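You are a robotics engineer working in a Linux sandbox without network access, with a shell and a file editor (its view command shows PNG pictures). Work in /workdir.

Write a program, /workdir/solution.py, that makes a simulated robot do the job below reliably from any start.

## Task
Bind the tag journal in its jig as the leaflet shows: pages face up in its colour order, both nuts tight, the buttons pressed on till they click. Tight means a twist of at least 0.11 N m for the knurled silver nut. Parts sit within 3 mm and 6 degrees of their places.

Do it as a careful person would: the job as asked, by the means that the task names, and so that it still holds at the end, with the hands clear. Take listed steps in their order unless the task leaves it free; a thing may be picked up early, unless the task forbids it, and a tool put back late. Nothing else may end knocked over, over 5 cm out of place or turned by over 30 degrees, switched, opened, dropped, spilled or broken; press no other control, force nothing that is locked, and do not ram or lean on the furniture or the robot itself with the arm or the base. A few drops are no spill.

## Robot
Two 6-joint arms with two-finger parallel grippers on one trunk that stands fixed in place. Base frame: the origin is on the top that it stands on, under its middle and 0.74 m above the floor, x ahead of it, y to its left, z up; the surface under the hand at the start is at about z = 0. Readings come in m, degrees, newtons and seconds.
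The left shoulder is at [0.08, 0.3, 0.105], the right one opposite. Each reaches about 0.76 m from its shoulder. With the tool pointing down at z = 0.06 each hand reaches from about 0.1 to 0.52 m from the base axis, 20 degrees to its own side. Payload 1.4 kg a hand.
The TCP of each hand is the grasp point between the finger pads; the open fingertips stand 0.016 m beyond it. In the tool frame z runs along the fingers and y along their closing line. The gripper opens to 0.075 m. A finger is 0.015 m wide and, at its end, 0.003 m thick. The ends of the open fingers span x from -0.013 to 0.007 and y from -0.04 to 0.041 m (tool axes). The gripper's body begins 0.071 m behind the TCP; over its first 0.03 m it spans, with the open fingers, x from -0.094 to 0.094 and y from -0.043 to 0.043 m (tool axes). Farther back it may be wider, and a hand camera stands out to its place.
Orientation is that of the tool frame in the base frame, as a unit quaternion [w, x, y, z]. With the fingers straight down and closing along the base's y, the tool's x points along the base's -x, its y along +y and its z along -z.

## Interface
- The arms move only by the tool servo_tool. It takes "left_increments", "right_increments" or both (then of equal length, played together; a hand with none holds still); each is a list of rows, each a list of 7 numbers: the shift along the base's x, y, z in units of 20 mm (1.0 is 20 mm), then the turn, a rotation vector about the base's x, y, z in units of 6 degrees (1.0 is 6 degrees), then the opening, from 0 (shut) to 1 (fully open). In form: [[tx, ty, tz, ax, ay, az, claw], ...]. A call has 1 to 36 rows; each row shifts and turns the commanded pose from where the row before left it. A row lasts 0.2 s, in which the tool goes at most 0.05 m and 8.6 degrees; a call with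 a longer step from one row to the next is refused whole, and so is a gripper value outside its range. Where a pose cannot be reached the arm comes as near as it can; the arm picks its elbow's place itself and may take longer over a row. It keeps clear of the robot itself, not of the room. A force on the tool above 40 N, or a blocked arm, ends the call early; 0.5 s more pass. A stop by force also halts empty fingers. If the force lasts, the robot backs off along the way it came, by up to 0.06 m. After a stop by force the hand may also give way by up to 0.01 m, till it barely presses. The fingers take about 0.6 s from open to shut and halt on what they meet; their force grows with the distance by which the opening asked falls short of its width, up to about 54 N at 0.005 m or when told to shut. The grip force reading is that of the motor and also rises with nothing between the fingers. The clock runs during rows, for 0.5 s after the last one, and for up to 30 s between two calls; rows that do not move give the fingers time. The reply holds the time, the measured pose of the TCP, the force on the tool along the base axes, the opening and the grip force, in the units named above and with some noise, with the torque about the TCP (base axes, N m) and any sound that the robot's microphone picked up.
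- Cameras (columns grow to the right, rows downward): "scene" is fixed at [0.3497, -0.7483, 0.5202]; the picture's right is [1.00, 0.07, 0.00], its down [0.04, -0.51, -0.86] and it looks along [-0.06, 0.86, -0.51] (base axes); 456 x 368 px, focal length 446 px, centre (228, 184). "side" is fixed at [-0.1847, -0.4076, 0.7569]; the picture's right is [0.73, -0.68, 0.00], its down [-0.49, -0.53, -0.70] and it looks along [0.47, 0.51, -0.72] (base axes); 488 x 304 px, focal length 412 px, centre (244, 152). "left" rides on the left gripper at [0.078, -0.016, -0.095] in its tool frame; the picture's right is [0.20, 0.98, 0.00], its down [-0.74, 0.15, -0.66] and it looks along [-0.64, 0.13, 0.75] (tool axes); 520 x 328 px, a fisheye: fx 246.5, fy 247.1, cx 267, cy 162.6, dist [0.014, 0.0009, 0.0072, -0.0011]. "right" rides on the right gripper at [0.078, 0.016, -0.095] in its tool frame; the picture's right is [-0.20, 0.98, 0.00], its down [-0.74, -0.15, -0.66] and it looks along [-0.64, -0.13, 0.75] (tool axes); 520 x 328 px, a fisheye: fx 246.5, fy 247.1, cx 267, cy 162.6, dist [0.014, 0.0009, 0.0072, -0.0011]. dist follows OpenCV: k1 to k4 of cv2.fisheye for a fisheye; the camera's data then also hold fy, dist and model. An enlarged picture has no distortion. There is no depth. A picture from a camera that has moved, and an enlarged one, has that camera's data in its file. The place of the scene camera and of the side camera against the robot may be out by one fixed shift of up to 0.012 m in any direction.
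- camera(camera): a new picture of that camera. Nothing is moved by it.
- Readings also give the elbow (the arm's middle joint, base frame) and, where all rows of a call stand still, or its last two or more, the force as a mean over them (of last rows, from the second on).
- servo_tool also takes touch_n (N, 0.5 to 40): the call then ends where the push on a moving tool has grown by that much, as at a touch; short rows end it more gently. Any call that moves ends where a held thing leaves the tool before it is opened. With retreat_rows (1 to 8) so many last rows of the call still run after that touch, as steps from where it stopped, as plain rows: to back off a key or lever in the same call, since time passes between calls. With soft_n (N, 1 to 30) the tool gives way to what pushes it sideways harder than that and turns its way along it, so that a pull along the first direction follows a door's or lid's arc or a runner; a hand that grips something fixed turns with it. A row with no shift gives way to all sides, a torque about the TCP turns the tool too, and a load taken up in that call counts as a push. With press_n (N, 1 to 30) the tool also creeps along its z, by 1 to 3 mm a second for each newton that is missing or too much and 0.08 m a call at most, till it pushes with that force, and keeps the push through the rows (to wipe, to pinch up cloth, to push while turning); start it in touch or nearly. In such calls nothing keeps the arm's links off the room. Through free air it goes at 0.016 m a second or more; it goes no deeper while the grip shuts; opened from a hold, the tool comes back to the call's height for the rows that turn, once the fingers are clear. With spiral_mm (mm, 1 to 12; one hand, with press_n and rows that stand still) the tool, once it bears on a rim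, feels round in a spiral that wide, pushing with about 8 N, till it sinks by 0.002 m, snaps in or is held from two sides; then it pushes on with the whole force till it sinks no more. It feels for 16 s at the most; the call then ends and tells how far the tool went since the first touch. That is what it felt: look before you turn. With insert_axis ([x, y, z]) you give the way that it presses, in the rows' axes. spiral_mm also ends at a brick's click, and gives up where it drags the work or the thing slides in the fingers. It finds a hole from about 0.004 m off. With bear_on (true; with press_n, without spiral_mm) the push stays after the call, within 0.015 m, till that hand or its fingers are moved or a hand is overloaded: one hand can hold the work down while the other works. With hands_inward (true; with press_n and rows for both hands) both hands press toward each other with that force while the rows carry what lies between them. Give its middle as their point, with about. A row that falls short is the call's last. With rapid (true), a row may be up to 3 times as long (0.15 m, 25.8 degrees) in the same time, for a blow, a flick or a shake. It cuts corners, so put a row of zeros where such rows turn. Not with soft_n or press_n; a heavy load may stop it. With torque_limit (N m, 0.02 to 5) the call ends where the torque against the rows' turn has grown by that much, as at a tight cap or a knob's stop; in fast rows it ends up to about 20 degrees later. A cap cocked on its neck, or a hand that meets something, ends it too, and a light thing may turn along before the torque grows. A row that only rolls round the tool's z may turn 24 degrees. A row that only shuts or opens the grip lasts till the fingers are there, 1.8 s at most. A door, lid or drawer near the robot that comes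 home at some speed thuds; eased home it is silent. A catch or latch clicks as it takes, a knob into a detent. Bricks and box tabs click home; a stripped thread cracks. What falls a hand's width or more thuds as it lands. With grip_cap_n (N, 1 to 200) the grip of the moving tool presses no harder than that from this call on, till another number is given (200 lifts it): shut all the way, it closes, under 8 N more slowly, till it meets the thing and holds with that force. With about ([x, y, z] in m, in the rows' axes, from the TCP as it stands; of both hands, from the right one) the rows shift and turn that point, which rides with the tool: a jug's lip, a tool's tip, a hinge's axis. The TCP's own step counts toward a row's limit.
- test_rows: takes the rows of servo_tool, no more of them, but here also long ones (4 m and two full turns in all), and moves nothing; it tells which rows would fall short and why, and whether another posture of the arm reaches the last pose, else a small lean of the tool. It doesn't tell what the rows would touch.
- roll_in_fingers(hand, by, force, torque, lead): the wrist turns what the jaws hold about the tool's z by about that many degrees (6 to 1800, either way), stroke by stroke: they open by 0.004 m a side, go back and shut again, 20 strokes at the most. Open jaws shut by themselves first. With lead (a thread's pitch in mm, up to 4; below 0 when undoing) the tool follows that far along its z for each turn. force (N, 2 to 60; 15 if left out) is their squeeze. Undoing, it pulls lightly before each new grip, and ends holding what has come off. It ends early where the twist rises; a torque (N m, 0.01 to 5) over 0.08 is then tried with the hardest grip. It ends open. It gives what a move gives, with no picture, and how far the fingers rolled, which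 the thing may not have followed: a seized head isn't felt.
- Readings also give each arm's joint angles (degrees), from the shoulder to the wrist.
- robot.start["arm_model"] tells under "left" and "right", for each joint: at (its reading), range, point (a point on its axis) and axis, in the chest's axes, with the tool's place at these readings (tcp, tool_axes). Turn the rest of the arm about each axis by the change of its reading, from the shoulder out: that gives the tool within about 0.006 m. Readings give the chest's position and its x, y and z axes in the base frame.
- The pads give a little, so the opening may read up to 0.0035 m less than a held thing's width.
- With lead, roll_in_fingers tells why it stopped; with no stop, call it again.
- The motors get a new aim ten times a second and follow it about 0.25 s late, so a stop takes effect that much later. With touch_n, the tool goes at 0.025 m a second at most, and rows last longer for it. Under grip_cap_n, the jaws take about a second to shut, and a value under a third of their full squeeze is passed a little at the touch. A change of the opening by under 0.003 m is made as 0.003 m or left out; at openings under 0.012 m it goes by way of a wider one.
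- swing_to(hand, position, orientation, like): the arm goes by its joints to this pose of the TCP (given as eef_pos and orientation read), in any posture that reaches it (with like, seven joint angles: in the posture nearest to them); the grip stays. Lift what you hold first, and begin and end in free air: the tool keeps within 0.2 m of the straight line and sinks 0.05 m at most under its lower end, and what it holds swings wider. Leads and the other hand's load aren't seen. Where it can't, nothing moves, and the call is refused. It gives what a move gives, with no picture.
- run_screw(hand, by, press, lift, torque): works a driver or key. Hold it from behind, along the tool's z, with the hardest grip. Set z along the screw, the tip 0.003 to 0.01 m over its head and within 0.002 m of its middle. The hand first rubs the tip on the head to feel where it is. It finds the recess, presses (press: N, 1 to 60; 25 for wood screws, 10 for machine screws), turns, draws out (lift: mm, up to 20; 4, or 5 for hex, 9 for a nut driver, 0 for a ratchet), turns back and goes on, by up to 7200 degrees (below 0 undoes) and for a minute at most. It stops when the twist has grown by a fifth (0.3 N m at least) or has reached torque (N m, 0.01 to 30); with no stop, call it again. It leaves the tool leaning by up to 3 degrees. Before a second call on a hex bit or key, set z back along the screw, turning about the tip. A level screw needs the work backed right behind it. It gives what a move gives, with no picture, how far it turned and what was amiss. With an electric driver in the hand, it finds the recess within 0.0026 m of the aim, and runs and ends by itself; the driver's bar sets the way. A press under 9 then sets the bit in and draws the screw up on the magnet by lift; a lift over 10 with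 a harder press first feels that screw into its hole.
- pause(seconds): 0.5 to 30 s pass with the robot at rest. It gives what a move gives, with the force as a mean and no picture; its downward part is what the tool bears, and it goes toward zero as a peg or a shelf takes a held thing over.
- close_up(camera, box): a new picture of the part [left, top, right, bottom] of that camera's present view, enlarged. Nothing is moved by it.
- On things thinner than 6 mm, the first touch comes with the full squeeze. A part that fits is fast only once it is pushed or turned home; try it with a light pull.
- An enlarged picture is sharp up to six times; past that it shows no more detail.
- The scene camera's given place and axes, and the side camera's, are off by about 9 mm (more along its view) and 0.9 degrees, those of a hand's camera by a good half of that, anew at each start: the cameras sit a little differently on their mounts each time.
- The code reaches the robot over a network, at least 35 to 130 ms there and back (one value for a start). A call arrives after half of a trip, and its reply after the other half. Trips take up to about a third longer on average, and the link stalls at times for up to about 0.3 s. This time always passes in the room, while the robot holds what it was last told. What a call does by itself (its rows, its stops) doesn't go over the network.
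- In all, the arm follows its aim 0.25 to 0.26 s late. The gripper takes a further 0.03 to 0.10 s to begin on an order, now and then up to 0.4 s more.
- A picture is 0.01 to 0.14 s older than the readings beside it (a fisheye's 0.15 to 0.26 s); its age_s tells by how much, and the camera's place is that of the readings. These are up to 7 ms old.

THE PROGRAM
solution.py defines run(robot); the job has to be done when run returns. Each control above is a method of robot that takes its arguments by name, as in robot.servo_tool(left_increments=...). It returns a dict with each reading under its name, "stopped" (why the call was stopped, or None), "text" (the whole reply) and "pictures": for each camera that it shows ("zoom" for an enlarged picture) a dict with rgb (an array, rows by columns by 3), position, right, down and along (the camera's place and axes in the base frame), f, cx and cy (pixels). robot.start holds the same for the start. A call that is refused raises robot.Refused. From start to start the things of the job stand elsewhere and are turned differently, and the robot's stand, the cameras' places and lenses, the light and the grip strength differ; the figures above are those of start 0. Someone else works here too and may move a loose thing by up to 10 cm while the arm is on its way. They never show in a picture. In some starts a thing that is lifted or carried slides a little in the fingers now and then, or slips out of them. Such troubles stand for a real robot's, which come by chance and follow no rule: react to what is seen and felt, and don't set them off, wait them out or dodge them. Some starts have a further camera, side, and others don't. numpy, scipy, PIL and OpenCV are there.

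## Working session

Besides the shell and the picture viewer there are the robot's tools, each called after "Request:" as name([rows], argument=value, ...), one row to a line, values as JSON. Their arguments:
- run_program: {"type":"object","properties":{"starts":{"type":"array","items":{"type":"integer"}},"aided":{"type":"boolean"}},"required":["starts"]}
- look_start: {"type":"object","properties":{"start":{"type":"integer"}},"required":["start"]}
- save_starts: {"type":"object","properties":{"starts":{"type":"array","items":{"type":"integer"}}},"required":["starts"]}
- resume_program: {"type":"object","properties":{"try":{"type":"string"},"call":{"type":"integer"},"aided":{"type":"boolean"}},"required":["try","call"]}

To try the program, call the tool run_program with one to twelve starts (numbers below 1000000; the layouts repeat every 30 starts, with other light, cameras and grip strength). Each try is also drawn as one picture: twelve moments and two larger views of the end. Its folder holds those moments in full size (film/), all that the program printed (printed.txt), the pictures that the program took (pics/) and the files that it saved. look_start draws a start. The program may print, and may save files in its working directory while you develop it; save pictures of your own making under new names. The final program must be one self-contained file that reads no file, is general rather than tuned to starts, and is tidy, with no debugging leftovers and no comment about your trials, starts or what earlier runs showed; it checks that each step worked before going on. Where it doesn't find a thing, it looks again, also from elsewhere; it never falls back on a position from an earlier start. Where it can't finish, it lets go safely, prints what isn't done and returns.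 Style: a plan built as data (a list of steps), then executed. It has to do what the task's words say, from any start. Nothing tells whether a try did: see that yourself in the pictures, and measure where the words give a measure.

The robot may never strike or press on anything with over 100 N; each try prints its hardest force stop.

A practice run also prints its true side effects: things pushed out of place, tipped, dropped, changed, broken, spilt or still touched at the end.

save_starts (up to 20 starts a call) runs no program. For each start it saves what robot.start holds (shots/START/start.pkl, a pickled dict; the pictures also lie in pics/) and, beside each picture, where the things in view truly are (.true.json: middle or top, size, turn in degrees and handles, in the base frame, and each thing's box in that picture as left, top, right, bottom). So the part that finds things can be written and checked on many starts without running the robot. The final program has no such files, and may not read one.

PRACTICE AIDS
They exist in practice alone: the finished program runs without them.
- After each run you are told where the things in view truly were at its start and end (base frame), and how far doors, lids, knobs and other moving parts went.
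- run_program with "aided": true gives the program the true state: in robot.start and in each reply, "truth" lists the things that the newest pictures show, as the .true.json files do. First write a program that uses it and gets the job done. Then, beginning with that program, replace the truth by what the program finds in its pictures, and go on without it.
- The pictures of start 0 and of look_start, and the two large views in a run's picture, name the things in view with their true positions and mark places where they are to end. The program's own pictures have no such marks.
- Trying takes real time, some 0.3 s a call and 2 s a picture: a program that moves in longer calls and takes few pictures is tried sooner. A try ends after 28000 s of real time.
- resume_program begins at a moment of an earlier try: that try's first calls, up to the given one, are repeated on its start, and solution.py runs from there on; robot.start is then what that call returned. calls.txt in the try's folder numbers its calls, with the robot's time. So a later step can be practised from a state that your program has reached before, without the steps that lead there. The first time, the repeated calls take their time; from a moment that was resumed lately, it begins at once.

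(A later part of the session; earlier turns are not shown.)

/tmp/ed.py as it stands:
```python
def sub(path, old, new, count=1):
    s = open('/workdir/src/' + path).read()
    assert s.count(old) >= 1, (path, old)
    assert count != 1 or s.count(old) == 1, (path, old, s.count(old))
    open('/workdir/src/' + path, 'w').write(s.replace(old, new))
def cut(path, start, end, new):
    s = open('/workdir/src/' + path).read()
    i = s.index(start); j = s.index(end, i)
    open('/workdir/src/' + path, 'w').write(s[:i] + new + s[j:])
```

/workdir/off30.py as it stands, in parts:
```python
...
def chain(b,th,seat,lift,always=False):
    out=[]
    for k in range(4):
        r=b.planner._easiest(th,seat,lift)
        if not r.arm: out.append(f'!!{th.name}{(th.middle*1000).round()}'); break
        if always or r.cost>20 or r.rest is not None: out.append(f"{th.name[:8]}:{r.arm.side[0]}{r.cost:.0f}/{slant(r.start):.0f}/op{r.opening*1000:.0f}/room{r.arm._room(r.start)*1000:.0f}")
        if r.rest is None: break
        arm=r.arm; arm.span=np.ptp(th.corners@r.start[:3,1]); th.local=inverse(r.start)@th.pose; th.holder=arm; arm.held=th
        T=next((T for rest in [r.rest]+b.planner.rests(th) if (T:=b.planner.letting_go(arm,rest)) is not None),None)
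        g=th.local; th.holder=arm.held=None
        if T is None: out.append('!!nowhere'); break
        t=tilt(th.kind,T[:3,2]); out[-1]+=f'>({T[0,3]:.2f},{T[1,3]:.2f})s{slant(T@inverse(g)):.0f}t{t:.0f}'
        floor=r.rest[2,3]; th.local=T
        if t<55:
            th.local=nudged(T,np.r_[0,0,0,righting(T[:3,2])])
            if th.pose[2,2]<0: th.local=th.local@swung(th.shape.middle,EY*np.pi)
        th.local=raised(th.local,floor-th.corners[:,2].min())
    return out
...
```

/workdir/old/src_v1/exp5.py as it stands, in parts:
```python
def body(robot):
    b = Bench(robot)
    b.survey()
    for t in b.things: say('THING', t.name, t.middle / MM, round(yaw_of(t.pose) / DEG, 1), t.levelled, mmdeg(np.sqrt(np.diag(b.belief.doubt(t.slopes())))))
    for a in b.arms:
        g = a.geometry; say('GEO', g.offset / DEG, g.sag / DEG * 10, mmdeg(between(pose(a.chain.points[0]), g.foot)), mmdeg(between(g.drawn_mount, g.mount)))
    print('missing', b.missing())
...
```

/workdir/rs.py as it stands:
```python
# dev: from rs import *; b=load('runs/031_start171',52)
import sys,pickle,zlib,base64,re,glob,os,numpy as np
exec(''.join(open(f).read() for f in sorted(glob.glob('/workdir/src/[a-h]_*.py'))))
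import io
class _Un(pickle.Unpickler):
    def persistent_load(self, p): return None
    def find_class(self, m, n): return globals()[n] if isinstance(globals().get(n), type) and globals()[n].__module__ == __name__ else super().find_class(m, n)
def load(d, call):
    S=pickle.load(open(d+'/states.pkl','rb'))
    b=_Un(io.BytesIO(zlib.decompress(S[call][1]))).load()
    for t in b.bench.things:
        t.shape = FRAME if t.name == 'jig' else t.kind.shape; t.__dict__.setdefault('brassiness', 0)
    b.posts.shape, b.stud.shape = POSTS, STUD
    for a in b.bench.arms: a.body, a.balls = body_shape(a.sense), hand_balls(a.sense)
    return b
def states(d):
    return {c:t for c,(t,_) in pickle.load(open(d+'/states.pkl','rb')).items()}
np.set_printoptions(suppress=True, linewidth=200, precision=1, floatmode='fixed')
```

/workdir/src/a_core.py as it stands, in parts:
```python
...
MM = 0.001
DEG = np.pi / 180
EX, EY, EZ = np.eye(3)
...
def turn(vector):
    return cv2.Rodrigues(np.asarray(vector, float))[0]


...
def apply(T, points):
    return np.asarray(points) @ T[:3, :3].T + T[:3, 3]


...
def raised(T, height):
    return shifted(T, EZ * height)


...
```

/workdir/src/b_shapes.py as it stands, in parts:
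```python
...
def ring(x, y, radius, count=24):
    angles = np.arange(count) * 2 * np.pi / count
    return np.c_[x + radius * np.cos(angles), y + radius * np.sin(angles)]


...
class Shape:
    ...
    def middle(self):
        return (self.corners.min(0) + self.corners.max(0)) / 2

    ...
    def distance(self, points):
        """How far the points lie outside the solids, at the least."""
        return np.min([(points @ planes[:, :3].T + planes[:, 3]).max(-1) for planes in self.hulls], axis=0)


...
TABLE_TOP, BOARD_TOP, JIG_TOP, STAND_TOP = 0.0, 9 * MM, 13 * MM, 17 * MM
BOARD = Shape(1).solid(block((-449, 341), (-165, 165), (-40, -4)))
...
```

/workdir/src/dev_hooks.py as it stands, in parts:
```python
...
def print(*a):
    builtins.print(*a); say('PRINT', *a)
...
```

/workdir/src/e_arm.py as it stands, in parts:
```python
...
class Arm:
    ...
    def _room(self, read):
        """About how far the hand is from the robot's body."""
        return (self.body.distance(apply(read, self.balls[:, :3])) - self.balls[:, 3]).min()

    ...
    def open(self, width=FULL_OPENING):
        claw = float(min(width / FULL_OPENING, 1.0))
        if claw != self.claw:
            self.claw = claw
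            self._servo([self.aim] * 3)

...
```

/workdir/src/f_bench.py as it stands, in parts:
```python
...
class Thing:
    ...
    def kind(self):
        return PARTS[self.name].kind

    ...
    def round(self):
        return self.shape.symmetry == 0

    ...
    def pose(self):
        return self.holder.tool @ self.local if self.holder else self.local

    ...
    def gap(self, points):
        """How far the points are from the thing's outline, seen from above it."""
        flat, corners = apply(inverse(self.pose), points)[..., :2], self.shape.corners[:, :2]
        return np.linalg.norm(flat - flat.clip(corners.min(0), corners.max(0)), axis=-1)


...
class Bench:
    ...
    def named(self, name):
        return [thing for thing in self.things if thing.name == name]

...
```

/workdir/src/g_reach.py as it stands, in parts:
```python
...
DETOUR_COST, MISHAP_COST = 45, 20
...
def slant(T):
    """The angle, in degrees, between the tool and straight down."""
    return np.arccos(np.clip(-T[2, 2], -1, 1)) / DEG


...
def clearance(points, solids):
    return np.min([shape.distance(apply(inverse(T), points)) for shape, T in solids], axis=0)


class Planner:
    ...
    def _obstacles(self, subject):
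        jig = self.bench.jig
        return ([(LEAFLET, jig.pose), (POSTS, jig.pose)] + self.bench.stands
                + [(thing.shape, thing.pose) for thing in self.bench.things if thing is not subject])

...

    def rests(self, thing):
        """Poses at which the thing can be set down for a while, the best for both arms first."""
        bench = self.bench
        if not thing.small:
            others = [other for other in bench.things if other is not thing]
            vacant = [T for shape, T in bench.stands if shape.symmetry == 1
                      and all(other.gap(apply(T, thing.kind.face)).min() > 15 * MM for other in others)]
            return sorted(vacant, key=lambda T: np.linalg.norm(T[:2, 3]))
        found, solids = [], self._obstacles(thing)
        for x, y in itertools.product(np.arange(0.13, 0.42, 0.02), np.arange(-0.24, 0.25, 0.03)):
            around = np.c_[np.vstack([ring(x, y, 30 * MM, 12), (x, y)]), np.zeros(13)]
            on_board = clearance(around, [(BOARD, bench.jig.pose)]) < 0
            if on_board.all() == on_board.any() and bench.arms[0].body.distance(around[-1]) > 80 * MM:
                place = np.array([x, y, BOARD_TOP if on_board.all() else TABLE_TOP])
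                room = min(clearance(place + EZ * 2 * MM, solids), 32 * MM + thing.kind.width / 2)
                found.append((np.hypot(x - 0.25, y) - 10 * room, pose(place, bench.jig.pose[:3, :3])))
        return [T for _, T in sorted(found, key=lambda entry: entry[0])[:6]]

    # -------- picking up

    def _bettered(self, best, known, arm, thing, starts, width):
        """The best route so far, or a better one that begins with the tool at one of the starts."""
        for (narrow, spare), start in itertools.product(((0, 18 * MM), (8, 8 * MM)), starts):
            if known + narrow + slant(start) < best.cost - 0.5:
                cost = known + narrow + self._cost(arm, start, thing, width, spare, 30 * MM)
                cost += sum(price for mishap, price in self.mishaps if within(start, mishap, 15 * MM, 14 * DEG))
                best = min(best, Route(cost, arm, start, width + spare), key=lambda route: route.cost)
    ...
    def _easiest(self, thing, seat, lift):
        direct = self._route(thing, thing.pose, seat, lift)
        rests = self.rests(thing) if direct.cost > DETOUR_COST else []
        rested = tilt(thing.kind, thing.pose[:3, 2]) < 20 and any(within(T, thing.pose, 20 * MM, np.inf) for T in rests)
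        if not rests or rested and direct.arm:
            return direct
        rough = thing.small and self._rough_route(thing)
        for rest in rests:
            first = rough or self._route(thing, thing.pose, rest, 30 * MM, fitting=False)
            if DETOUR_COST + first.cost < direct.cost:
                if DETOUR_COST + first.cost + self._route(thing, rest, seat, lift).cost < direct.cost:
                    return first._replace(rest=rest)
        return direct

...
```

```bash
cd /workdir && grep -h "TEST" runs/0*/trace.txt | awk '{print $3,$4}' | sort -k1,1 -k2,2n | uniq -c | awk '{printf "%s:%s(x%s) ",$2,$3,$1}'; echo; grep -A1 "TEST False" runs/028_start76/trace.txt runs/029_start10[67]/trace.txt runs/031_start166/trace.txt | cut -c1-260; sed -i 's/if always or r.cost>20 or/if always or r.cost>30 or r.arm._room(r.start)<.034 or/' off30.py; (python off30.py $(seq 0 14) > /tmp/a.txt &  python off30.py $(seq 15 29) > /tmp/b.txt; wait); cat /tmp/a.txt /tmp/b.txt
```

```text
False:-3(x2) False:-2(x1) False:-1(x2) False:5(x3) False:8(x1) False:12(x1) False:14(x1) False:19(x1) False:21(x1) True:-5(x1) True:-1(x1) True:3(x1) True:5(x1) True:6(x1) True:8(x3) True:9(x1) True:10(x1) True:13(x2) True:14(x2) True:15(x1) True:16(x3) True:17(x2) True:18(x8) True:19(x2) True:21(x1) True:22(x3) True:23(x2) True:24(x1) True:25(x1) True:26(x1) True:27(x4) True:28(x1) True:29(x2) True:30(x2) True:31(x1) True:32(x1) True:33(x2) True:34(x1) True:35(x2) True:36(x1) True:38(x4) True:40(x1) 
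runs/028_start76/trace.txt:[93]  TEST False -2 right hand would fall short: row 8, 9, 10, 11, 12, 13 (row 8: the arm would meet the robot's body; short by 0.015 m and 0.0 degree
runs/028_start76/trace.txt:[94]  TEST False 5 right hand would fall short: row 8, 9, 10, 11, 12, 13 (row 8: the arm would meet the robot's body; short by 0.014 m and 0.0 degree
runs/028_start76/trace.txt:[95]  TEST False -1 right hand would fall short: row 8, 9, 10, 11, 12, 13 (row 8: the arm would meet the robot's body; short by 0.036 m and 0.0 degree
runs/028_start76/trace.txt-[96]  TEST True 9 every row is in reach
--
runs/029_start106/trace.txt:[539]  TEST False -3 right hand would fall short: row 9, 10, 11, 12, 13, 14 (row 9: the arm would meet the robot's body; short by 0.018 m and 0.0 degre
runs/029_start106/trace.txt:[540]  TEST False 5 right hand would fall short: row 8, 9, 10, 11, 12, 13 (row 8: the arm would meet the robot's body; short by 0.011 m and 0.0 degree
runs/029_start106/trace.txt:[541]  TEST False -1 right hand would fall short: row 8, 9, 10, 11, 12, 13 (row 8: the arm would meet the robot's body; short by 0.041 m and 0.0 degree
runs/029_start106/trace.txt-[542]  TEST True 8 every row is in reach
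--
runs/029_start107/trace.txt:[76]  TEST False 8 left hand would fall short: row 10 (row 10: the arm would meet the robot's body; short by 0.008 m and 0.0 degrees; another posture
runs/029_start107/trace.txt-[77]  TEST True 13 every row is in reach
--
runs/031_start166/trace.txt:[519]  TEST False -3 right hand would fall short: row 9, 10, 11, 12, 13, 14 (row 9: the arm would meet the robot's body; short by 0.022 m and 0.0 degre
runs/031_start166/trace.txt:[520]  TEST False 5 right hand would fall short: row 8, 9, 10, 11, 12, 13 (row 8: the arm would meet the robot's body; short by 0.014 m and 0.0 degree
runs/031_start166/trace.txt:[521]  TEST False 12 right hand would fall short: row 8, 9, 10, 11, 12, 13 (row 8: the arm would meet the robot's body; short by 0.016 m and 0.0 degree
runs/031_start166/trace.txt-[522]  TEST True 8 every row is in reach
0 1s pink pag:r34/10/op74/room193 red cove:r35/10/op74/room282 brass ba:r34/10/op74/room82 nut:l8/0/op34/room20 nut:l11/0/op34/room17
1 4s black pa:r35/10/op74/room90 cream pa:r35/10/op74/room325 teal pag:r58/20/op74/room180 purple p:l91/30/op74/room269 nut:r105/32/op34/room140>(0.15,-0.00)s32t26
2 3s black pa:l32/5/op74/room65 cream pa:l35/5/op74/room281 teal pag:l32/5/op74/room158 yellow p:l32/5/op74/room193 purple p:l33/5/op74/room251 nut:r69/20/op34/room1
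3 1s black pa:l50/10/op74/room72 cream pa:l50/15/op74/room292 teal pag:l50/10/op74/room166 yellow p:r38/10/op74/room197 purple p:l51/15/op74/room258 nut:r9/0/op34/room20
4 7s pink pag:r34/10/op74/room193 red cove:r35/10/op74/room282 brass ba:r34/10/op74/room82 nut:r207/24/op29/room158>(0.15,0.01)s0t90 nut:r100/32/op34/room43>(0.15,-0.00)s32t26 nut:l8/0/op34/room18
5 1s pink pag:r34/10/op74/room193 red cove:r35/10/op74/room282 brass ba:r34/10/op74/room82 nut:r12/0/op34/room18
6 1s pink pag:r34/10/op74/room193 red cove:r36/10/op74/room282 brass ba:r34/10/op74/room82 nut:l8/0/op34/room21
7 1s black pa:l32/5/op74/room128 red cove:l59/20/op74/room319 nut:l5/0/op34/room19 nut:l13/0/op34/room23
8 1s pink pag:r34/10/op74/room193 red cove:r35/10/op74/room282 brass ba:r34/10/op74/room82
9 3s black pa:l32/5/op74/room128 red cove:l59/20/op74/room319 nut:l5/0/op34/room19 nut:r0/0/op34/room121>(0.15,0.00)s0t0
10 1s black pa:l50/10/op74/room72 cream pa:l50/15/op74/room292 teal pag:l50/10/op74/room166 yellow p:r38/10/op74/room197 purple p:l50/15/op74/room258
11 1s black pa:l50/10/op74/room72 cream pa:l50/15/op74/room292 teal pag:l50/10/op74/room166 yellow p:r38/10/op74/room197 purple p:l51/15/op74/room258
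12 1s black pa:l32/5/op74/room65 cream pa:l35/5/op74/room281 teal pag:l32/5/op74/room158 yellow p:l32/5/op74/room193 purple p:l33/5/op74/room251
13 3s pink pag:l39/10/op74/room201 red cove:r48/15/op74/room293 brass ba:l32/10/op74/room92 nut:r48/15/op34/room115
14 3s black pa:l32/5/op74/room128 red cove:l59/20/op74/room319 nut:r0/0/op34/room95>(0.15,0.00)s0t0
15 1s pink pag:r34/10/op74/room193 red cove:r36/10/op74/room282 brass ba:r34/10/op74/room82
16 1s black pa:r34/10/op74/room90 cream pa:r35/10/op74/room325 teal pag:r58/20/op74/room180 purple p:l91/30/op74/room269
17 1s black pa:l23/0/op74/room16 brass ba:r11/0/op74/room31
18 3s black pa:l32/5/op74/room128 red cove:l56/15/op74/room313 nut:r0/0/op34/room42>(0.15,0.00)s0t0 nut:l5/0/op34/room18
19 2s pink pag:r34/10/op74/room193 red cove:r35/10/op74/room282 brass ba:r34/10/op74/room82 nut:r16/0/op34/room9
20 1s black pa:l50/10/op74/room72 cream pa:l50/15/op74/room292 teal pag:l50/10/op74/room166 yellow p:r38/10/op74/room197 purple p:l51/15/op74/room258
21 1s black pa:l24/0/op74/room25 spacer:l7/0/op74/room31 red cove:r35/10/op74/room246 nut:l7/0/op34/room27
22 1s pink pag:r34/10/op74/room193 red cove:r35/10/op74/room282 brass ba:r34/10/op74/room82 nut:l11/0/op34/room19
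23 3s black pa:l50/10/op74/room72 cream pa:l50/15/op74/room292 teal pag:l50/10/op74/room166 yellow p:r38/10/op74/room197 purple p:l51/15/op74/room258 nut:r45/0/op24/room4
24 2s pink pag:r34/10/op74/room193 red cove:r35/10/op74/room282 brass ba:r34/10/op74/room82 nut:r31/5/op34/room49
25 1s black pa:l32/5/op74/room128 red cove:l55/15/op74/room313 nut:l5/0/op34/room19
26 1s pink pag:l39/10/op74/room201 red cove:r48/15/op74/room293 brass ba:l32/10/op74/room92 nut:l8/0/op34/room19
27 1s black pa:l50/10/op74/room72 cream pa:l50/15/op74/room292 teal pag:l50/10/op74/room166 yellow p:r38/10/op74/room197 purple p:l50/15/op74/room258 nut:r6/0/op34/room23 nut:r9/0/op34/room30
28 1s black pa:r34/10/op74/room90 cream pa:r34/10/op74/room325 teal pag:r58/20/op74/room180 purple p:l91/30/op74/room269
29 1s pink pag:r33/5/op74/room195 red cove:r35/10/op74/room282 brass ba:r34/10/op74/room82
```

```bash
cd /workdir && cat ed.py && cp -r src old/src_031b 2>/dev/null; python - <<'E'
from ed import *
cut('g_reach.py','    def rests(self, thing):','    # -------- picking up','''    def _free_places(self, thing):
        """Poses in which the thing lies clear of all else, wholly on the board or off it; the best first."""
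        jig, solids, found = self.bench.jig, self._obstacles(thing), []
        spots, yaws = ([0], [0]) if thing.small else ([-15, -54, -92], [0, 20, -20])
        for x, y, yaw in itertools.product(np.arange(0.13, 0.44, 0.02), np.arange(-0.24, 0.25, 0.03), yaws):
            T = pose((x, y, 0), turn(EZ * yaw * DEG) @ jig.pose[:3, :3])
            middles = apply(T, np.outer(spots, EX) * MM)
            around = np.array([(*point, 0) for middle in middles for point in ring(*middle[:2], 30 * MM, 12)])
            on_board = clearance(around, [(BOARD, jig.pose)]) < 0
            if on_board.all() == on_board.any() and self.bench.arms[0].body.distance(middles).min() > 80 * MM:
                level = BOARD_TOP if on_board.all() else TABLE_TOP
                room = min(clearance(middles + EZ * (level + 2 * MM), solids).min() - thing.kind.width / 2, 32 * MM)
                found += [(np.hypot(x - 0.25, y) - 10 * room, raised(T, level))] * bool(room > 10 * MM)
        return [T for _, T in sorted(found, key=lambda entry: entry[0])]

    def rests(self, thing):
        """Poses at which the thing can be set down for a while, the best for both arms first."""
        if thing.small:
            return self._free_places(thing)[:6]
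        others = [other for other in self.bench.things if other is not thing]
        vacant = [T for shape, T in self.bench.stands if shape.symmetry == 1
                  and all(other.gap(apply(T, thing.kind.face)).min() > 15 * MM for other in others)]
        return sorted(vacant, key=lambda T: np.linalg.norm(T[:2, 3])) + self._free_places(thing)[:30]

''')
E
grep -n "picking up" -B3 -A3 src/g_reach.py
cat > off50.py <<'E'
from rs import *
import time
b=load('runs/031_start171',52); B=b.bench; P=b.planner
th=B.named('black page')[0]
arm=B.arms[0]
seat=raised(B.jig.pose,3*MM)
t=time.time(); R=P.rests(th); print(time.time()-t,len(R))
for T in R: print(T[:3,3]/MM, np.arctan2(T[1,0],T[0,0])/DEG)
for k in range(6):
    t=time.time(); r=P._easiest(th,seat,60*MM); print(time.time()-t, r.cost, r.arm and (r.arm.side, r.start[:3,3]/MM, slant(r.start), r.arm._room(r.start)/MM), r.rest)
    if r.rest is not None or not r.arm: break
    P.mishaps.append((r.start,np.inf))
th.local=r.rest
r=P._easiest(th,seat,60*MM); print(r.cost, r.arm and (r.arm.side, r.start[:3,3]/MM, slant(r.start), r.arm._room(r.start)/MM), r.rest)
E
python off50.py
```

```text
def sub(path, old, new, count=1):
    s = open('/workdir/src/' + path).read()
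    assert s.count(old) >= 1, (path, old)
    assert count != 1 or s.count(old) == 1, (path, old, s.count(old))
    open('/workdir/src/' + path, 'w').write(s.replace(old, new))
def cut(path, start, end, new):
    s = open('/workdir/src/' + path).read()
    i = s.index(start); j = s.index(end, i)
    open('/workdir/src/' + path, 'w').write(s[:i] + new + s[j:])
144-                  and all(other.gap(apply(T, thing.kind.face)).min() > 15 * MM for other in others)]
145-        return sorted(vacant, key=lambda T: np.linalg.norm(T[:2, 3])) + self._free_places(thing)[:30]
146-
147:    # -------- picking up
148-
149-    def _bettered(self, best, known, arm, thing, starts, width):
150-        """The best route so far, or a better one that begins with the tool at one of the starts."""
0.4599778652191162 28
[192.1 397.7  17.0] 89.79594417526634
[410.0  90.0   9.0] 89.80404831108058
[390.0  60.0   9.0] 89.80404831108058
[390.0  90.0   9.0] 89.80404831108058
[410.0  60.0   9.0] 89.80404831108058
[390.0  60.0   9.0] 109.80404831108056
[390.0  90.0   9.0] 109.80404831108056
[430.0  60.0   9.0] 69.80404831108058
[430.0  90.0   9.0] 69.80404831108058
[430.0  60.0   9.0] 89.80404831108058
[410.0  60.0   9.0] 69.80404831108058
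[ 330.0 -240.0    9.0] 69.80404831108058
[430.0  90.0   9.0] 89.80404831108058
[410.0  90.0   9.0] 69.80404831108058
[ 270.0 -240.0    9.0] 89.80404831108058
[ 290.0 -240.0    9.0] 89.80404831108058
[ 310.0 -240.0    9.0] 89.80404831108058
[ 270.0 -240.0    9.0] 109.80404831108056
[ 270.0 -240.0    9.0] 69.80404831108058
[ 290.0 -240.0    9.0] 109.80404831108056
[ 290.0 -240.0    9.0] 69.80404831108058
[ 310.0 -240.0    9.0] 69.80404831108058
[ 350.0 -240.0    9.0] 69.80404831108058
[ 370.0 -240.0    9.0] 109.80404831108056
[ 390.0 -240.0    9.0] 109.80404831108056
[ 330.0 -240.0    9.0] 89.80404831108058
[ 310.0 -240.0    9.0] 109.80404831108056
[ 370.0 -240.0    9.0] 69.80404831108058
0.07532739639282227 36.381298343970485 ('left', array([192.1, 395.5,  30.1]), np.float64(4.97873063071762), np.float64(20.921913754271813)) None
0.8104991912841797 217.85040942451695 ('left', array([192.0, 371.7,  30.0]), np.float64(0.07126082258285096), np.float64(19.088672988247055)) None
0.9684879779815674 417.0063301861492 ('left', array([191.9, 346.7,  30.1]), np.float64(0.07126082258285096), np.float64(14.124121614131415)) None
2.1864240169525146 76.26000375590574 ('left', array([192.1, 399.9,  30.1]), np.float64(5.022188180533978), np.float64(57.79674651886581)) [[ 0.0 -1.0 -0.0  0.4]
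 [ 1.0  0.0 -0.0  0.1]
 [ 0.0 -0.0  1.0  0.0]
 [ 0.0  0.0  0.0  1.0]]
16.139022178156736 ('left', array([410.0,  89.0,  24.0]), np.float64(0.04299848438652836), np.float64(278.03975223267304)) None
```

```bash
cd /workdir && python - <<'E'
from ed import *
s=open('src/g_reach.py').read()
if "if not rests or rested and direct.arm:" in s:
    sub('g_reach.py',"if not rests or rested and direct.arm:","if not rests or rested and direct.cost < 3 * DETOUR_COST:")
E
grep -n "rested" src/g_reach.py; ./tr.py 031:151 | cut -c1-250; grep -n "teal button\|identify None\|STEP press" runs/031_start151/trace.txt | cut -c1-200 | head -90
```

```text
184:        rested = tilt(thing.kind, thing.pose[:3, 2]) < 20 and any(within(T, thing.pose, 20 * MM, np.inf) for T in rests)
185:        if not rests or rested and direct.cost < 3 * DETOUR_COST:
== 031_start151 calls [1172] cpu 950 survey [212] idNone 283 miss 0 rests 2 obsFalse 4 heard []
    [1172] y", line 1978, in run
     except Trouble as e: raise RuntimeError(f'DEV ABORT {e}')
    RuntimeError: DEV ABORT no teal button is to be seen
4:[4]   identify None [334.0 170.0   6.1] [0.74] 
5:[5]   identify None [239.8 167.5  11.6] [0.74] 
6:[6]   identify None [240.4 171.6  13.1] [0.74] 
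7:[7]   identify None [333.5 172.0   6.2] [0.76] 
8:[8]   identify None [335.3  51.8  -1.4] [0.64] 
9:[9]   identify None [443.7 174.0   6.5] [0.53, 0.52, 0.47] 
10:[10]   identify None [357.7 170.0   6.5] [0.43, 0.42, 0.41] 
11:[11]   identify None [257.7 120.0   6.5] [0.55, 0.53, 0.53] 
12:[12]   identify None [311.7 168.0   6.5] [0.7, 0.66, 0.66] 
13:[13]   identify None [263.7 168.0   6.5] [0.7, 0.68, 0.55] 
19:[18]   identify None [338.6  24.0   7.4] [0.73] 
20:[19]   identify None [338.2  18.4   7.5] [0.88] 
21:[20]   identify None [429.4 171.2  11.5] [0.88] 
22:[21]   identify None [427.5 183.6  14.2] [0.69] 
23:[22]   identify None [417.1 130.5   6.5] [0.59, 0.55, 0.55] 
24:[23]   identify None [317.1  22.5   6.5] [0.67, 0.67, 0.66] 
25:[24]   identify None [359.1  22.5   6.5] [0.66, 0.49, 0.47] 
26:[25]   identify None [447.1  74.5   6.5] [0.55, 0.55, 0.54] 
27:[26]   identify None [449.1  96.5   6.5] [0.57, 0.56, 0.5] 
29:[29]   identify None [338.9  23.4  12.6] [0.63] 
30:[30]   identify None [431.0  24.0  10.8] [0.75] 
31:[31]   identify None [337.0  19.5  15.2] [0.69] 
32:[32]   identify None [ 347.5 -124.9    2.7] [0.73] 
33:[33]   identify None [428.3  21.6  12.3] [0.64] 
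38:[36]   identify None [ 238.5 -160.0   12.4] [0.62, 0.57] 
39:[37]   identify None [406.5  28.7   6.5] [0.58, 0.51, 0.51] 
40:[38]   identify None [324.5 -79.3   6.5] [0.51, 0.51, 0.51] 
41:[39]   identify None [354.5 -55.3   6.5] [0.64, 0.63, 0.54] 
42:[40]   identify None [326.5 -53.3   6.5] [0.61, 0.59, 0.57] 
43:[41]   identify None [318.5  18.7   6.5] [0.71, 0.7, 0.69] 
51:[45]   identify None [307.5  73.1   6.5] [0.68, 0.51, 0.47] 
52:[46]   identify None [219.5 131.1   6.5] [0.58, 0.51, 0.49] 
53:[47]   identify None [107.5 249.1   6.5] [0.57, 0.44, 0.44] 
54:[48]   identify None [197.5 137.1   6.5] [0.44, 0.44, 0.42] 
55:[49]   identify None [199.5 113.1   6.5] [0.46, 0.46, 0.44] 
57:[52]   identify None [389.5 453.9   6.5] [0.85, 0.83, 0.8] 
58:[53]   identify None [317.5 387.9   6.5] [0.45, 0.38, 0.37] 
59:[54]   identify None [117.5 369.9   6.5] [0.65, 0.65, 0.62] 
60:[55]   identify None [117.5 353.9   6.5] [0.65, 0.51, 0.47] 
61:[56]   identify None [437.5 473.9   6.5] [0.52, 0.52, 0.5] 
67:[61]   identify None [334.0   5.6  14.0] [0.99] 
68:[62]   identify None [ 233.7 -240.8   13.5] [0.98, 0.98] 
69:[63]   identify None [ 419.2 -332.6    6.5] [0.7, 0.61, 0.59] 
70:[64]   identify None [ 257.2 -240.6    6.5] [0.65, 0.56, 0.56] 
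71:[65]   identify None [ 255.2 -182.6    6.5] [0.65, 0.65, 0.58] 
72:[66]   identify None [ 463.2 -332.6    6.5] [0.73, 0.73, 0.72] 
73:[67]   identify None [ 209.2 -180.6    6.5] [0.51, 0.5, 0.5] 
81:[72]   identify None [386.7 -83.1   6.5] [0.43, 0.42, 0.41] 
88:[75]   identify None [441.9 151.2  12.8] [0.61] 
89:[76]   identify None [440.4 149.5  12.8] [0.98] 
90:[77]   identify None [438.8  56.6  15.3] [0.71] 
91:[78]   identify None [428.2  55.8   6.5] [0.49, 0.47, 0.47] 
92:[79]   identify None [346.2  15.8   6.5] [0.68, 0.66, 0.61] 
93:[80]   identify None [380.2  83.8   6.5] [1.0, 0.87, 0.57] 
94:[81]   identify None [384.2 -26.2   6.5] [0.52, 0.39, 0.36] 
100:[84]   identify None [ 234.6 -246.4   13.5] [1.0, 1.0] 
101:[85]   identify None [ 234.5 -303.5   12.6] [0.98, 0.98] 
102:[86]   identify None [ 212.8 -245.8    6.5] [0.52, 0.52, 0.5] 
103:[87]   identify None [ 214.8 -187.8    6.5] [0.51, 0.48, 0.44] 
108:[91]   identify None [ 431.2 -343.9   16.7] [0.77] 
111:[93]   identify None [ 229.7 -379.2   14.4] [1.0, 1.0] 
112:[94]   identify None [ 203.7 -375.7    6.5] [0.48, 0.48, 0.48] 
113:[95]   identify None [ 251.7 -377.7    6.5] [0.74, 0.68, 0.66] 
114:[96]   identify None [  97.7 -361.7    6.5] [0.65, 0.58, 0.54] 
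115:[97]   identify None [ 205.7 -293.7    6.5] [0.52, 0.51, 0.51] 
116:[98]   identify None [ 259.7 -245.7    6.5] [0.72, 0.67, 0.66] 
120:[101]   identify None [ 246.1 -573.1    6.5] [0.73, 0.73, 0.72] 
121:[102]   identify None [ 254.1 -381.1    6.5] [0.65, 0.65, 0.57] 
122:[103]   identify None [ 260.1 -243.1    6.5] [0.56, 0.53, 0.53] 
123:[104]   identify None [ 258.1 -301.1    6.5] [0.59, 0.58, 0.53] 
124:[105]   identify None [ 182.1 -605.1    6.5] [0.63, 0.61, 0.55] 
128:[109]   identify None [ 172.7 -558.1    6.5] [0.67, 0.62, 0.61] 
132:[113]   identify None [ 505.2 -469.6    6.5] [0.77, 0.76, 0.76] 
133:[114]   identify None [ 527.2 -365.6    6.5] [0.65, 0.6, 0.52] 
137:[117]   identify None [ 246.3 -384.4    6.5] [0.5, 0.5, 0.49] 
149:[124]   identify None [ 230.9 -187.2   14.9] [1.0] 
152:[126]   identify None [ 250.5 -189.3    6.5] [0.67, 0.63, 0.52] 
161:[130]   identify None [471.7 -91.5   6.5] [0.59, 0.54, 0.54] 
183:[138]   identify None [ 164.0 -278.7    6.5] [0.57, 0.49, 0.41] 
184:[139]   identify None [ 170.0 -326.7    6.5] [0.57, 0.53, 0.47] 
190:[143]   identify None [ 180.3 -607.1    6.5] [0.66, 0.65, 0.65] 
192:[146]   identify None [ 176.6 -610.4    7.0] [0.54, 0.54, 0.54] 
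194:[149]   identify None [  90.6 -390.2    7.0] [0.41, 0.41, 0.38] 
196:[152]   identify None [334.8 438.0   7.0] [0.65, 0.64, 0.51] 
197:[153]   identify None [284.8 438.0   7.0] [0.57, 0.56, 0.54] 
198:[154]   identify None [286.8 408.0   7.0] [0.67, 0.52, 0.42] 
199:[155]   identify None [332.8 424.0   7.0] [0.77, 0.68, 0.66] 
200:[156]   identify None [438.8 428.0   7.0] [0.39, 0.38, 0.38] 
202:[159]   identify None [462.5 484.5   7.0] [0.42, 0.38, 0.33] 
204:[162]   identify None [408.5 468.7   7.0] [0.61, 0.57, 0.54] 
```

```bash
cd /workdir && ls runs/031_start151 && cat show.py | head -40 && grep -n "identify [a-z]" runs/031_start151/trace.txt | cut -c1-160
```

```text
calls.txt
film
film.png
log.pkl
pics
printed.txt
solution.py
states.pkl
trace.txt
#!/usr/bin/env python
# show.py RUN idx... [-c cols] [-s scale] [-raw]: pictures of a recorded run with the fits drawn on
from dev import *
a=sys.argv[1:]; opt=lambda k,d:(float(a[a.index(k)+1]) if k in a else d)
run=a[0] if os.path.isdir(a[0]) else (glob.glob(f"runs/{int(a[0].split(':')[0]):03d}_start{a[0].split(':')[1]}") if ':' in a[0] else glob.glob(f'runs/{int(a[0]):03d}_*'))[0]
L=load(run); k=opt('-s',1); ims=[]
for t in a[1:]:
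    if t.startswith('-'): break
    lo,hi=(map(int,t.split('..')) if '..' in t else (int(t),int(t)))
    for i in range(lo,min(hi+1,len(L))):
        if not L[i][2]['pictures']: continue
        im=cv2.resize(pic(L[i])['rgb'],None,fx=k,fy=k,interpolation=cv2.INTER_CUBIC if k>1 else cv2.INTER_AREA); N=[n for n in L[i][2].get('notes',[]) if 'px' in n]
        if '-best' in a and N: N=[max(N,key=lambda n:n['q'])]
        if '-raw' not in a:
            for n in N:
                for (x,y),s in zip((n['px'].astype(float)+.5)*k-.5,n['sure']): cv2.circle(im,(int(x*8),int(y*8)),7,((0,255,0) if n['q']>.7 else (255,0,0)) if s else (0,120,255),-1,cv2.LINE_AA,3)
        ims.append(label(im,f"{i} "+' '.join(f"{n['q']:.2f}" for n in N[:6])))
sheet(ims,int(min(opt('-c',3),len(ims))))
16:[16]   identify teal page [338.7 165.5  10.9] [0.93, 0.92] T[-1,-17,7] y-90 t0
18:[17]   identify black page [245.0 166.4  18.7] [0.88, 0.87] T[-1,-16,4] y-90 t0
35:[34]   identify spacer [236.0  -2.4  10.6] [1.0, 1.0, 1.0] T[-3,-18,5] y-90 t0
37:[35]   identify spacer [236.7 -57.1   9.8] [1.0, 1.0, 1.0] T[-4,-18,8] y-90 t0
50:[44]   identify spacer [ 237.7 -123.4   20.7] [0.93, 0.93, 0.92] T[-6,-6,-2] y-90 t0
66:[60]   identify jig [ 352.0 -164.9    2.1] [0.84, 0.83] 
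78:[70]   identify yellow page [342.0   4.1  16.5] [0.93, 0.92] T[-4,-5,0] y-90 t0
80:[71]   identify cream page [438.2   3.0  15.8] [0.88, 0.88] T[-3,-4,0] y-90 t0
107:[90]   identify pink page [ 335.1 -342.9   16.6] [0.95, 0.95] T[4,1,1] y-90 t0
110:[92]   identify red cover [ 431.1 -343.9   15.3] [0.98, 0.98] T[3,3,3] y-90 t0
127:[108]   identify cream button [ 356.7 -498.1    6.5] [1.0, 1.0, 0.99] 
130:[110]   identify nut [ 246.7 -574.1    6.5] [0.88, 0.87, 0.23] T[7,0,3] y-171 t0
141:[120]   identify spacer [ 227.9 -299.1   12.9] [1.0, 1.0, 1.0] T[2,0,0] y-90 t0
143:[121]   identify brass bar [ 226.1 -380.4   13.6] [1.0, 0.99, 0.98] T[3,0,0] y-90 t0
151:[125]   identify spacer [ 229.6 -244.1   14.1] [0.99, 0.99] T[1,0,0] y-90 t0
160:[129]   identify purple page [440.9 151.6  13.4] [0.77, 0.77] T[-5,3,1] y-90 t0
173:[133]   identify spacer [ 234.3 -188.2   14.2] [1.0, 1.0] T[0,0,0] y-90 t0
189:[142]   identify nut [ 174.3 -553.1    6.5] [0.78, 0.77, 0.72] T[6,-6,-8] y-93 t90
```

```bash
cd /workdir && cat src/c_vision.py && sed -n 198,253p src/b_shapes.py
```

```text
# ---------------------------------------------------------------- fitting shapes to pictures

def sampled(image, pixels):
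    """The image's values at any array of pixel positions."""
    flat = np.clip(pixels, -9, 9999).astype(np.float32).reshape(-1, pixels.shape[-2], 2)
    return cv2.remap(image, flat, None, cv2.INTER_LINEAR).reshape(pixels.shape[:-1] + image.shape[2:])


def toned(rgb):
    """A smoothed picture in which dark edges count about as much as bright ones."""
    return cv2.GaussianBlur(20 * np.sqrt(rgb.astype(np.float32) + 15), (0, 0), 0.8)


def edge_field(image, faint=5.0):
    """For each pixel the edge's strength (0 to 1) as a vector of twice its angle."""
    gx, gy = cv2.Sobel(image, -1, 1, 0, scale=1 / 8), cv2.Sobel(image, -1, 0, 1, scale=1 / 8)
    xx, yy, xy = (gx * gx).sum(2), (gy * gy).sum(2), (gx * gy).sum(2)
    return np.dstack([xx - yy, 2 * xy]) / (xx + yy + faint ** 2)[..., None]


def doubled(normals):
    return np.stack([normals[..., 0] ** 2 - normals[..., 1] ** 2, 2 * normals[..., 0] * normals[..., 1]], -1)


def spread(shift, angle):
    """A pose's covariance from its standard deviations (one or three each)."""
    return np.diag(np.r_[np.broadcast_to(shift, 3), np.broadcast_to(angle, 3)] ** 2)


def carried(offset):
    """Turns a pose's step into the step of a frame fixed to it at that offset (outer axes)."""
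    matrix = np.eye(6)
    matrix[:3, 3:] = np.cross(offset, np.eye(3))
    return matrix


def rotated(rotation):
    return np.kron(np.eye(2), rotation)


def support(matched, normals, weights):
    """The share of the edges that is matched; less where those that run one way are all but missing."""
    found, due = (normals.T @ (normals * w[:, None]) + 2 * np.eye(2) for w in (matched * weights, weights))
    return min(np.average(matched, weights=weights), 1.5 * np.linalg.eigvals(np.linalg.solve(due, found)).real.min())


Sighting = namedtuple("Sighting", "pose information pull quality share")


class View:
    """A picture with the place of its camera and the solids that may stand in the way."""

    def __init__(self, picture, camera, blockers):
        self.picture, self.camera, self.blockers = picture, camera, blockers
        self.eye = camera[:3, 3]

    def project(self, points):
        return self.picture.project(apply(inverse(self.camera), points))

    def sees(self, points):
        clear = self.picture.shows(self.project(points), 3)
        for shape, T in self.blockers:
            clear &= ~shape.hides(apply(inverse(T), points), apply(inverse(T), self.eye), 0.7 * MM)
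        return clear

    def colour(self, points):
        points = points[self.sees(points)]
        return np.median(sampled(self.picture.rgb, self.project(points)), axis=0) if len(points) > 3 else None

    def _trace(self, samples, T):
        """Pixels and normals of the samples, and how the pixels move with a step of the pose."""
        points = apply(T, samples[:, :3])
        pixels = self.project(points)
        slope = np.stack([self.project(points + axis * 1e-5) - pixels for axis in np.eye(3)], -1) / 1e-5
        along = unit(np.einsum("nij,nj->ni", slope, samples[:, 3:6] @ T[:3, :3].T) + 1e-9)
        motion = np.concatenate([slope, np.cross((points - T[:3, 3])[:, None], slope)], -1)
        return pixels, np.c_[-along[:, 1], along[:, 0]], motion

    def _glares(self, points):
        dark, bright = np.percentile(sampled(self.picture.rgb, self.project(points)), (10, 90), axis=0)
        return dark.min() > 150 and (bright - dark).max() < 48

    def _visible(self, shape, T):
        glaring = shape.decal is not None and self._glares(apply(T, shape.decal))
        samples = shape.edges(apply(inverse(T), self.eye), glaring)
        clear = self.sees(apply(T, samples[:, :3]))
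        return samples[clear], samples[clear, 7].sum() / max(samples[:, 7].sum(), 1)

    def _search(self, samples, T, covariance):
        """The best pose on a grid along the three ways in which the doubt moves the edges most."""
        samples = samples[::1 + len(samples) // 130]
        pixels, normals, motion = self._trace(samples, T)
        root = np.linalg.cholesky(covariance + 1e-14 * np.eye(6))
        across = np.einsum("ni,nij->nj", normals, motion) @ root
        _, sizes, ways = np.linalg.svd(across / np.sqrt(len(across)), full_matrices=False)
        pitch = max(1.0, sizes[0] / 10, np.prod(sizes[:2]) ** (1 / 2) / 8, np.prod(sizes[:3]) ** (1 / 3) / 3.2)
        counts = (3 * sizes[:3] / pitch).astype(int)
        grid = np.array(list(itertools.product(*[range(-n, n + 1) for n in counts]))) * pitch / sizes[:3]
        grid = grid[np.linalg.norm(grid, axis=1) < 3.3]
        shifts = np.einsum("nij,kj->kni", motion, grid @ ways[:3] @ root.T)
        field = cv2.GaussianBlur(self.picture.field, (0, 0), pitch)
        weights = doubled(normals) * (0.4 + 0.6 * samples[:, 7:])
        scores = (sampled(field, pixels + shifts) * weights).sum((1, 2)) * (1 - 0.015 * (grid ** 2).sum(1))
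        return nudged(T, grid[scores.argmax()] @ ways[:3] @ root.T), min(8.0, max(1.5 * pitch, 1.5 * sizes[3], 2.0))

    def _nearest_edges(self, pixels, normals, reach):
        """Offset, strength (0 to 1) and sign of the likeliest edge along each normal."""
        offsets = np.arange(-int(2.5 * reach + 2), int(2.5 * reach + 2) + 0.1, 0.5)
        line = pixels[:, None] + normals[:, None] * offsets[:, None]
        along = np.c_[normals[:, 1], -normals[:, 0]][:, None]
        lanes = np.array([sampled(self.picture.toned, line + along * k) for k in (-1, 0, 1)])
        change = (lanes[:, :, 2:] - lanes[:, :, :-2]).mean(0)
        size = np.linalg.norm(change, axis=2)
        skew = np.linalg.norm(lanes[2] - lanes[0], axis=2)[:, 2:-2] / 2
        before, here, after, offsets = size[:, :-2], size[:, 1:-1], size[:, 2:], offsets[2:-2]
        faint = np.maximum(4.0, 0.3 * size.max(1, keepdims=True))
        strength = ((here >= before) & (here > after)) * here ** 2 / (here ** 2 + faint ** 2 + 6 * skew ** 2)
        best = np.arange(len(pixels)), (strength * np.exp(-0.5 * (offsets / reach) ** 2)).argmax(1)
        fine = 0.25 * (before - after)[best] / np.minimum((before - 2 * here + after)[best], -1e-6)
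        return offsets[best[1]] + np.clip(fine, -0.5, 0.5), strength[best], np.tanh(change[:, 1:-1][best].sum(1) / 30)

    def fit(self, shape, start, covariance):
        """Lays the shape's edges on the picture's, near the start pose. None if too little is in view."""
        samples, share = self._visible(shape, start)
        if samples[:, 7].sum() < 12:
            return None
        T, reach = self._search(samples, start, covariance)
        prior = np.linalg.inv(covariance + 1e-14 * np.eye(6))
        for stage in (0, 0, 1, 1, 2, 2, 3, 3, 3):
            if stage != 2:
                samples, share = self._visible(shape, T)
            if samples[:, 7].sum() < 12:
                return None
            pixels, normals, motion = self._trace(samples, T)
            scale = np.median(np.linalg.norm(motion[:, :, :3], axis=(1, 2))) * MM / np.sqrt(2)
            close = max(0.9, 0.25 * scale)
            width = close * max(reach / close, 1) ** (1 - stage / 3)
            offsets, strength, sign = self._nearest_edges(pixels, normals, width)
            slopes = np.einsum("ni,nij->nj", normals, motion)
            facing = (np.cross(samples[:, 3:6], EZ) * (apply(inverse(T), self.eye) - samples[:, :3])).sum(1) > 0
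            wall = np.abs(slopes[:, :3] @ T[:3, 2] * samples[:, 6]) * facing
            blur = np.hypot(0.7 * width, 0.6 * wall * (wall < 4))
            weights = strength * (0.3 + 0.7 * samples[:, 7]) / (1 + (offsets / blur) ** 2) ** 2 / (1.5 * blur) ** 2
            system = np.c_[slopes, sign, np.ones(len(sign))]
            normal = system.T @ (system * weights[:, None]) + np.diag([0] * 6 + [0.3 ** -2, (0.15 * close) ** -2])
            biases = np.c_[np.eye(6), -normal[:6, 6:] @ np.linalg.inv(normal[6:, 6:])]
            information, pull = biases @ normal[:, :6], biases @ system.T @ (weights * offsets)
            boost = (width / close) ** 2
            step = np.linalg.solve(boost * information + prior, boost * pull - prior @ between(start, T))
            T = nudged(T, step)
        matched = (np.abs(offsets) < 1.7 * blur) * np.minimum(strength / 0.5, 1)
        return Sighting(T, information, pull - information @ step, support(matched, normals, samples[:, 7]), share)

    def from_above(self, height, half=0.32):
        """The edge field of the picture as it falls on a level plane, in 2 mm cells, and their corner."""
        corner = self.eye[:2] + 0.08 * unit(self.camera[:2, 2]) - half
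        steps = (np.arange(int(2 * half / MM)) - 0.5) * MM
        points = np.dstack(np.meshgrid(corner[0] + steps, corner[1] + steps, [height]))
        field = edge_field(sampled(self.picture.toned, self.project(points)))
        coarse = points[2::4, 2::4]
        clear = self.sees(coarse.reshape(-1, 3)).reshape(coarse.shape[:2]).astype(np.float32)
        field = cv2.resize(field, None, fx=0.5, fy=0.5, interpolation=cv2.INTER_AREA)
        return field * cv2.erode(cv2.resize(clear, field.shape[:2]), np.ones((3, 3)))[..., None], corner

    def flat_candidates(self, kind, level):
        """Level poses at which the picture has edges like those of the kind's top, the best first."""
        field, corner = self.from_above(level + kind.height)
        spectrum = fft.fft2(cv2.GaussianBlur(field, (0, 0), 0.9).view(np.complex64)[..., 0])
        samples = kind.shape.samples[kind.shape.samples[:, 7] > 0]
        middle = kind.shape.middle * (1, 1, 0)
        best, yaws = np.zeros(spectrum.shape), np.zeros(spectrum.shape)
        for yaw in np.arange(0, 360 / kind.shape.symmetry, 5 * kind.shape.symmetry) * DEG:
            rotation = turn(EZ * yaw)
            cells = np.round((samples[:, :3] - middle) @ rotation.T / (2 * MM)).astype(int)
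            stencil = np.zeros(spectrum.shape, np.complex64)
            np.add.at(stencil, (cells[:, 1], cells[:, 0]), -doubled(samples[:, 3:6] @ rotation.T) @ (1, 1j))
            score = fft.ifft2(spectrum * fft.fft2(stencil).conj()).real / len(samples)
            yaws[score > best], best = yaw, np.maximum(best, score)
        return [flat_pose(*(corner + 2 * MM * np.array([column, row])), level, yaws[row, column]) @ pose(-middle)
                for row, column in peaks(best, 9, 0.14)[:12]]

    def small_candidates(self, height):
        """Places with edges in all directions within a small patch, or with a large button's rim; the best first."""
        field, corner = self.from_above(height)
        strength = np.linalg.norm(field, axis=2)
        mixed = (cv2.GaussianBlur(strength ** 2, (0, 0), 3)
                 - np.linalg.norm(cv2.GaussianBlur(field * strength[..., None], (0, 0), 3), axis=2))
        offsets = np.dstack(np.meshgrid(*[np.arange(-18, 19, 2) * MM] * 2))
        rim = np.exp(-0.5 * ((np.linalg.norm(offsets, axis=2) - LARGE_BUTTON.width / 2) / (1.2 * MM)) ** 2)
        stencil = doubled(unit(offsets + 1e-9)) * (rim / rim.sum())[..., None]
        ringed = sum(cv2.filter2D(field[..., k], -1, stencil[..., k]) for k in (0, 1))
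        return [np.r_[corner + 2 * MM * np.array([column, row]), height]
                for row, column in peaks(np.maximum(mixed, ringed - 0.3), 11, 0.26)]


def peaks(scores, apart, least):
    found = np.argwhere((scores == ndimage.maximum_filter(scores, apart)) & (scores > least))
    return sorted(map(tuple, found), key=lambda cell: -scores[cell])
class Kind:
    """A part's form. Its face is a set of points at which it shows its own colour."""

    def __init__(self, shape, height, width, face):
        self.shape, self.height, self.width, self.face = shape, height, width, face


PAGE = Kind(tag_shape(2.5).slab(box_outline(-103.5, -65.5, 21), 2.5, 5, foot=False), 2.5 * MM, 56 * MM,
            patch((-60, -8), (-24, 24), 2.5))
COVER = Kind(tag_shape(4), 4 * MM, 56 * MM, patch((-100, -8), (-24, 24), 4))
SPACER = Kind(Shape(2).slab(STRIP, 0, 3).pierced(3), 3 * MM, 56 * MM, patch((-5, 5), (-12, 12), 3))
BAR = Kind(Shape(2).slab(STRIP, 0, 4).pierced(4), 4 * MM, 56 * MM, patch((-5, 5), (-12, 12), 4))
NUT = Kind(nut_shape(), 11 * MM, 16 * MM, band(5, 11))
SMALL_BUTTON = Kind(button_shape(9), 10 * MM, 18 * MM, band(7, 10))
LARGE_BUTTON = Kind(button_shape(15), 10 * MM, 30 * MM, band(12.3, 10))
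JIG = Kind(with_posts(frame_shape()).slab(tag_outline(0.3), -0.1, 0, foot=False), 0.0, 84 * MM,
           patch((-100, -8), (-24, 24), 0))
REVERSIBLE = (SPACER, BAR, NUT)
FRAME, POSTS, STUD = frame_shape(), with_posts(Shape(1)), stud_shape()

# What the hands keep clear of: the kit's board and leaflet in the jig's frame, a flat part's stands
# in that part's frame, the table in the base frame.
TABLE_TOP, BOARD_TOP, JIG_TOP, STAND_TOP = 0.0, 9 * MM, 13 * MM, 17 * MM
BOARD = Shape(1).solid(block((-449, 341), (-165, 165), (-40, -4)))
LEAFLET = Shape(1).solid(block((-290, 240), (-180, -385), [-13]) + block((-290, 240), [-385], [268]))
TAG_STANDS = Shape(1).solid(block((-25, -17), (-18, 18), (-30, 0))).solid(block((-94, -86), (-18, 18), (-30, 0)))
STRIP_STAND = Shape(2).solid(block((-4, 4), (-13, 13), (-30, 0)))
TABLE = Shape(1).solid(block((-999, 999), (-999, 999), (-300, 0)))

# looks: ranges of hue (degrees), saturation and brightness, any of which is taken for the part's colour
Part = namedtuple("Part", "kind count looks")
ANY_HUE, ANY = (0, 360), (0, 1)
PARTS = {
    "jig": Part(JIG, 1, [(ANY_HUE, (0, 0.5), (0, 0.55))]),
    "black page": Part(PAGE, 1, [(ANY_HUE, (0, 0.42), (0, 0.45)), (ANY_HUE, (0, 0.6), (0, 0.14))]),
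    "pink page": Part(PAGE, 1, [((290, 344), (0.2, 1), (0.4, 1)), ((275, 344), (0.12, 0.35), (0.8, 1))]),
    "cream page": Part(PAGE, 1, [((10, 60), (0, 0.36), (0.5, 1)), ((0, 250), (0, 0.16), (0.5, 1))]),
    "teal page": Part(PAGE, 1, [((160, 205), (0.5, 1), (0.2, 1))]),
    "yellow page": Part(PAGE, 1, [((40, 75), (0.45, 1), (0.35, 1))]),
    "purple page": Part(PAGE, 1, [((245, 288), (0.45, 1), (0.15, 1))]),
    "red cover": Part(COVER, 1, [((346, 375), (0.5, 1), (0.25, 1))]),
    "spacer": Part(SPACER, 6, [((15, 44), (0.24, 0.65), (0.25, 1)), ((42, 53), (0.2, 0.38), (0.7, 1))]),
    "brass bar": Part(BAR, 1, [((33, 50), (0.67, 0.92), (0.2, 1)), ((47, 68), (0.41, 0.69), (0.6, 1))]),
    "nut": Part(NUT, 2, [(ANY_HUE, (0, 0.4), (0.15, 1))]),
    "teal button": Part(SMALL_BUTTON, 1, [((150, 215), ANY, (0.2, 1)), ((165, 200), (0.55, 1), ANY),
                                          (ANY_HUE, (0, 0.15), (0.6, 1))]),
    "cream button": Part(LARGE_BUTTON, 1, [(ANY_HUE, (0, 0.4), (0.5, 1))]),
}


def looks_like(name, rgb):
    if rgb is None:
        return False
    hue, saturation, brightness = cv2.cvtColor(np.float32([[rgb]]) / 255, cv2.COLOR_RGB2HSV)[0, 0]
    return any((hue - h[0]) % 360 <= h[1] - h[0] and s[0] <= saturation <= s[1] and v[0] <= brightness <= v[1]
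               for h, s, v in PARTS[name].looks)
```

```bash
cd /workdir && ./show.py 031:151 3 15 51 52 59 61 62 76 84 85 93 124 -c 4 -s 0.8 -raw; python - <<'E'
import pickle
L=pickle.load(open('runs/031_start151/log.pkl','rb'))
seen={}
for i,e in enumerate(L):
    for t in e[2].get('truth',[]):
        if 'button' in t['name']:
            k=(t['name'],tuple((t['centre']*1000).round()),round(t['tilt']))
            seen.setdefault(k,[]).append(i)
for k,v in seen.items(): print(k,v[:20],len(v))
E
```

```text
(no output)
```

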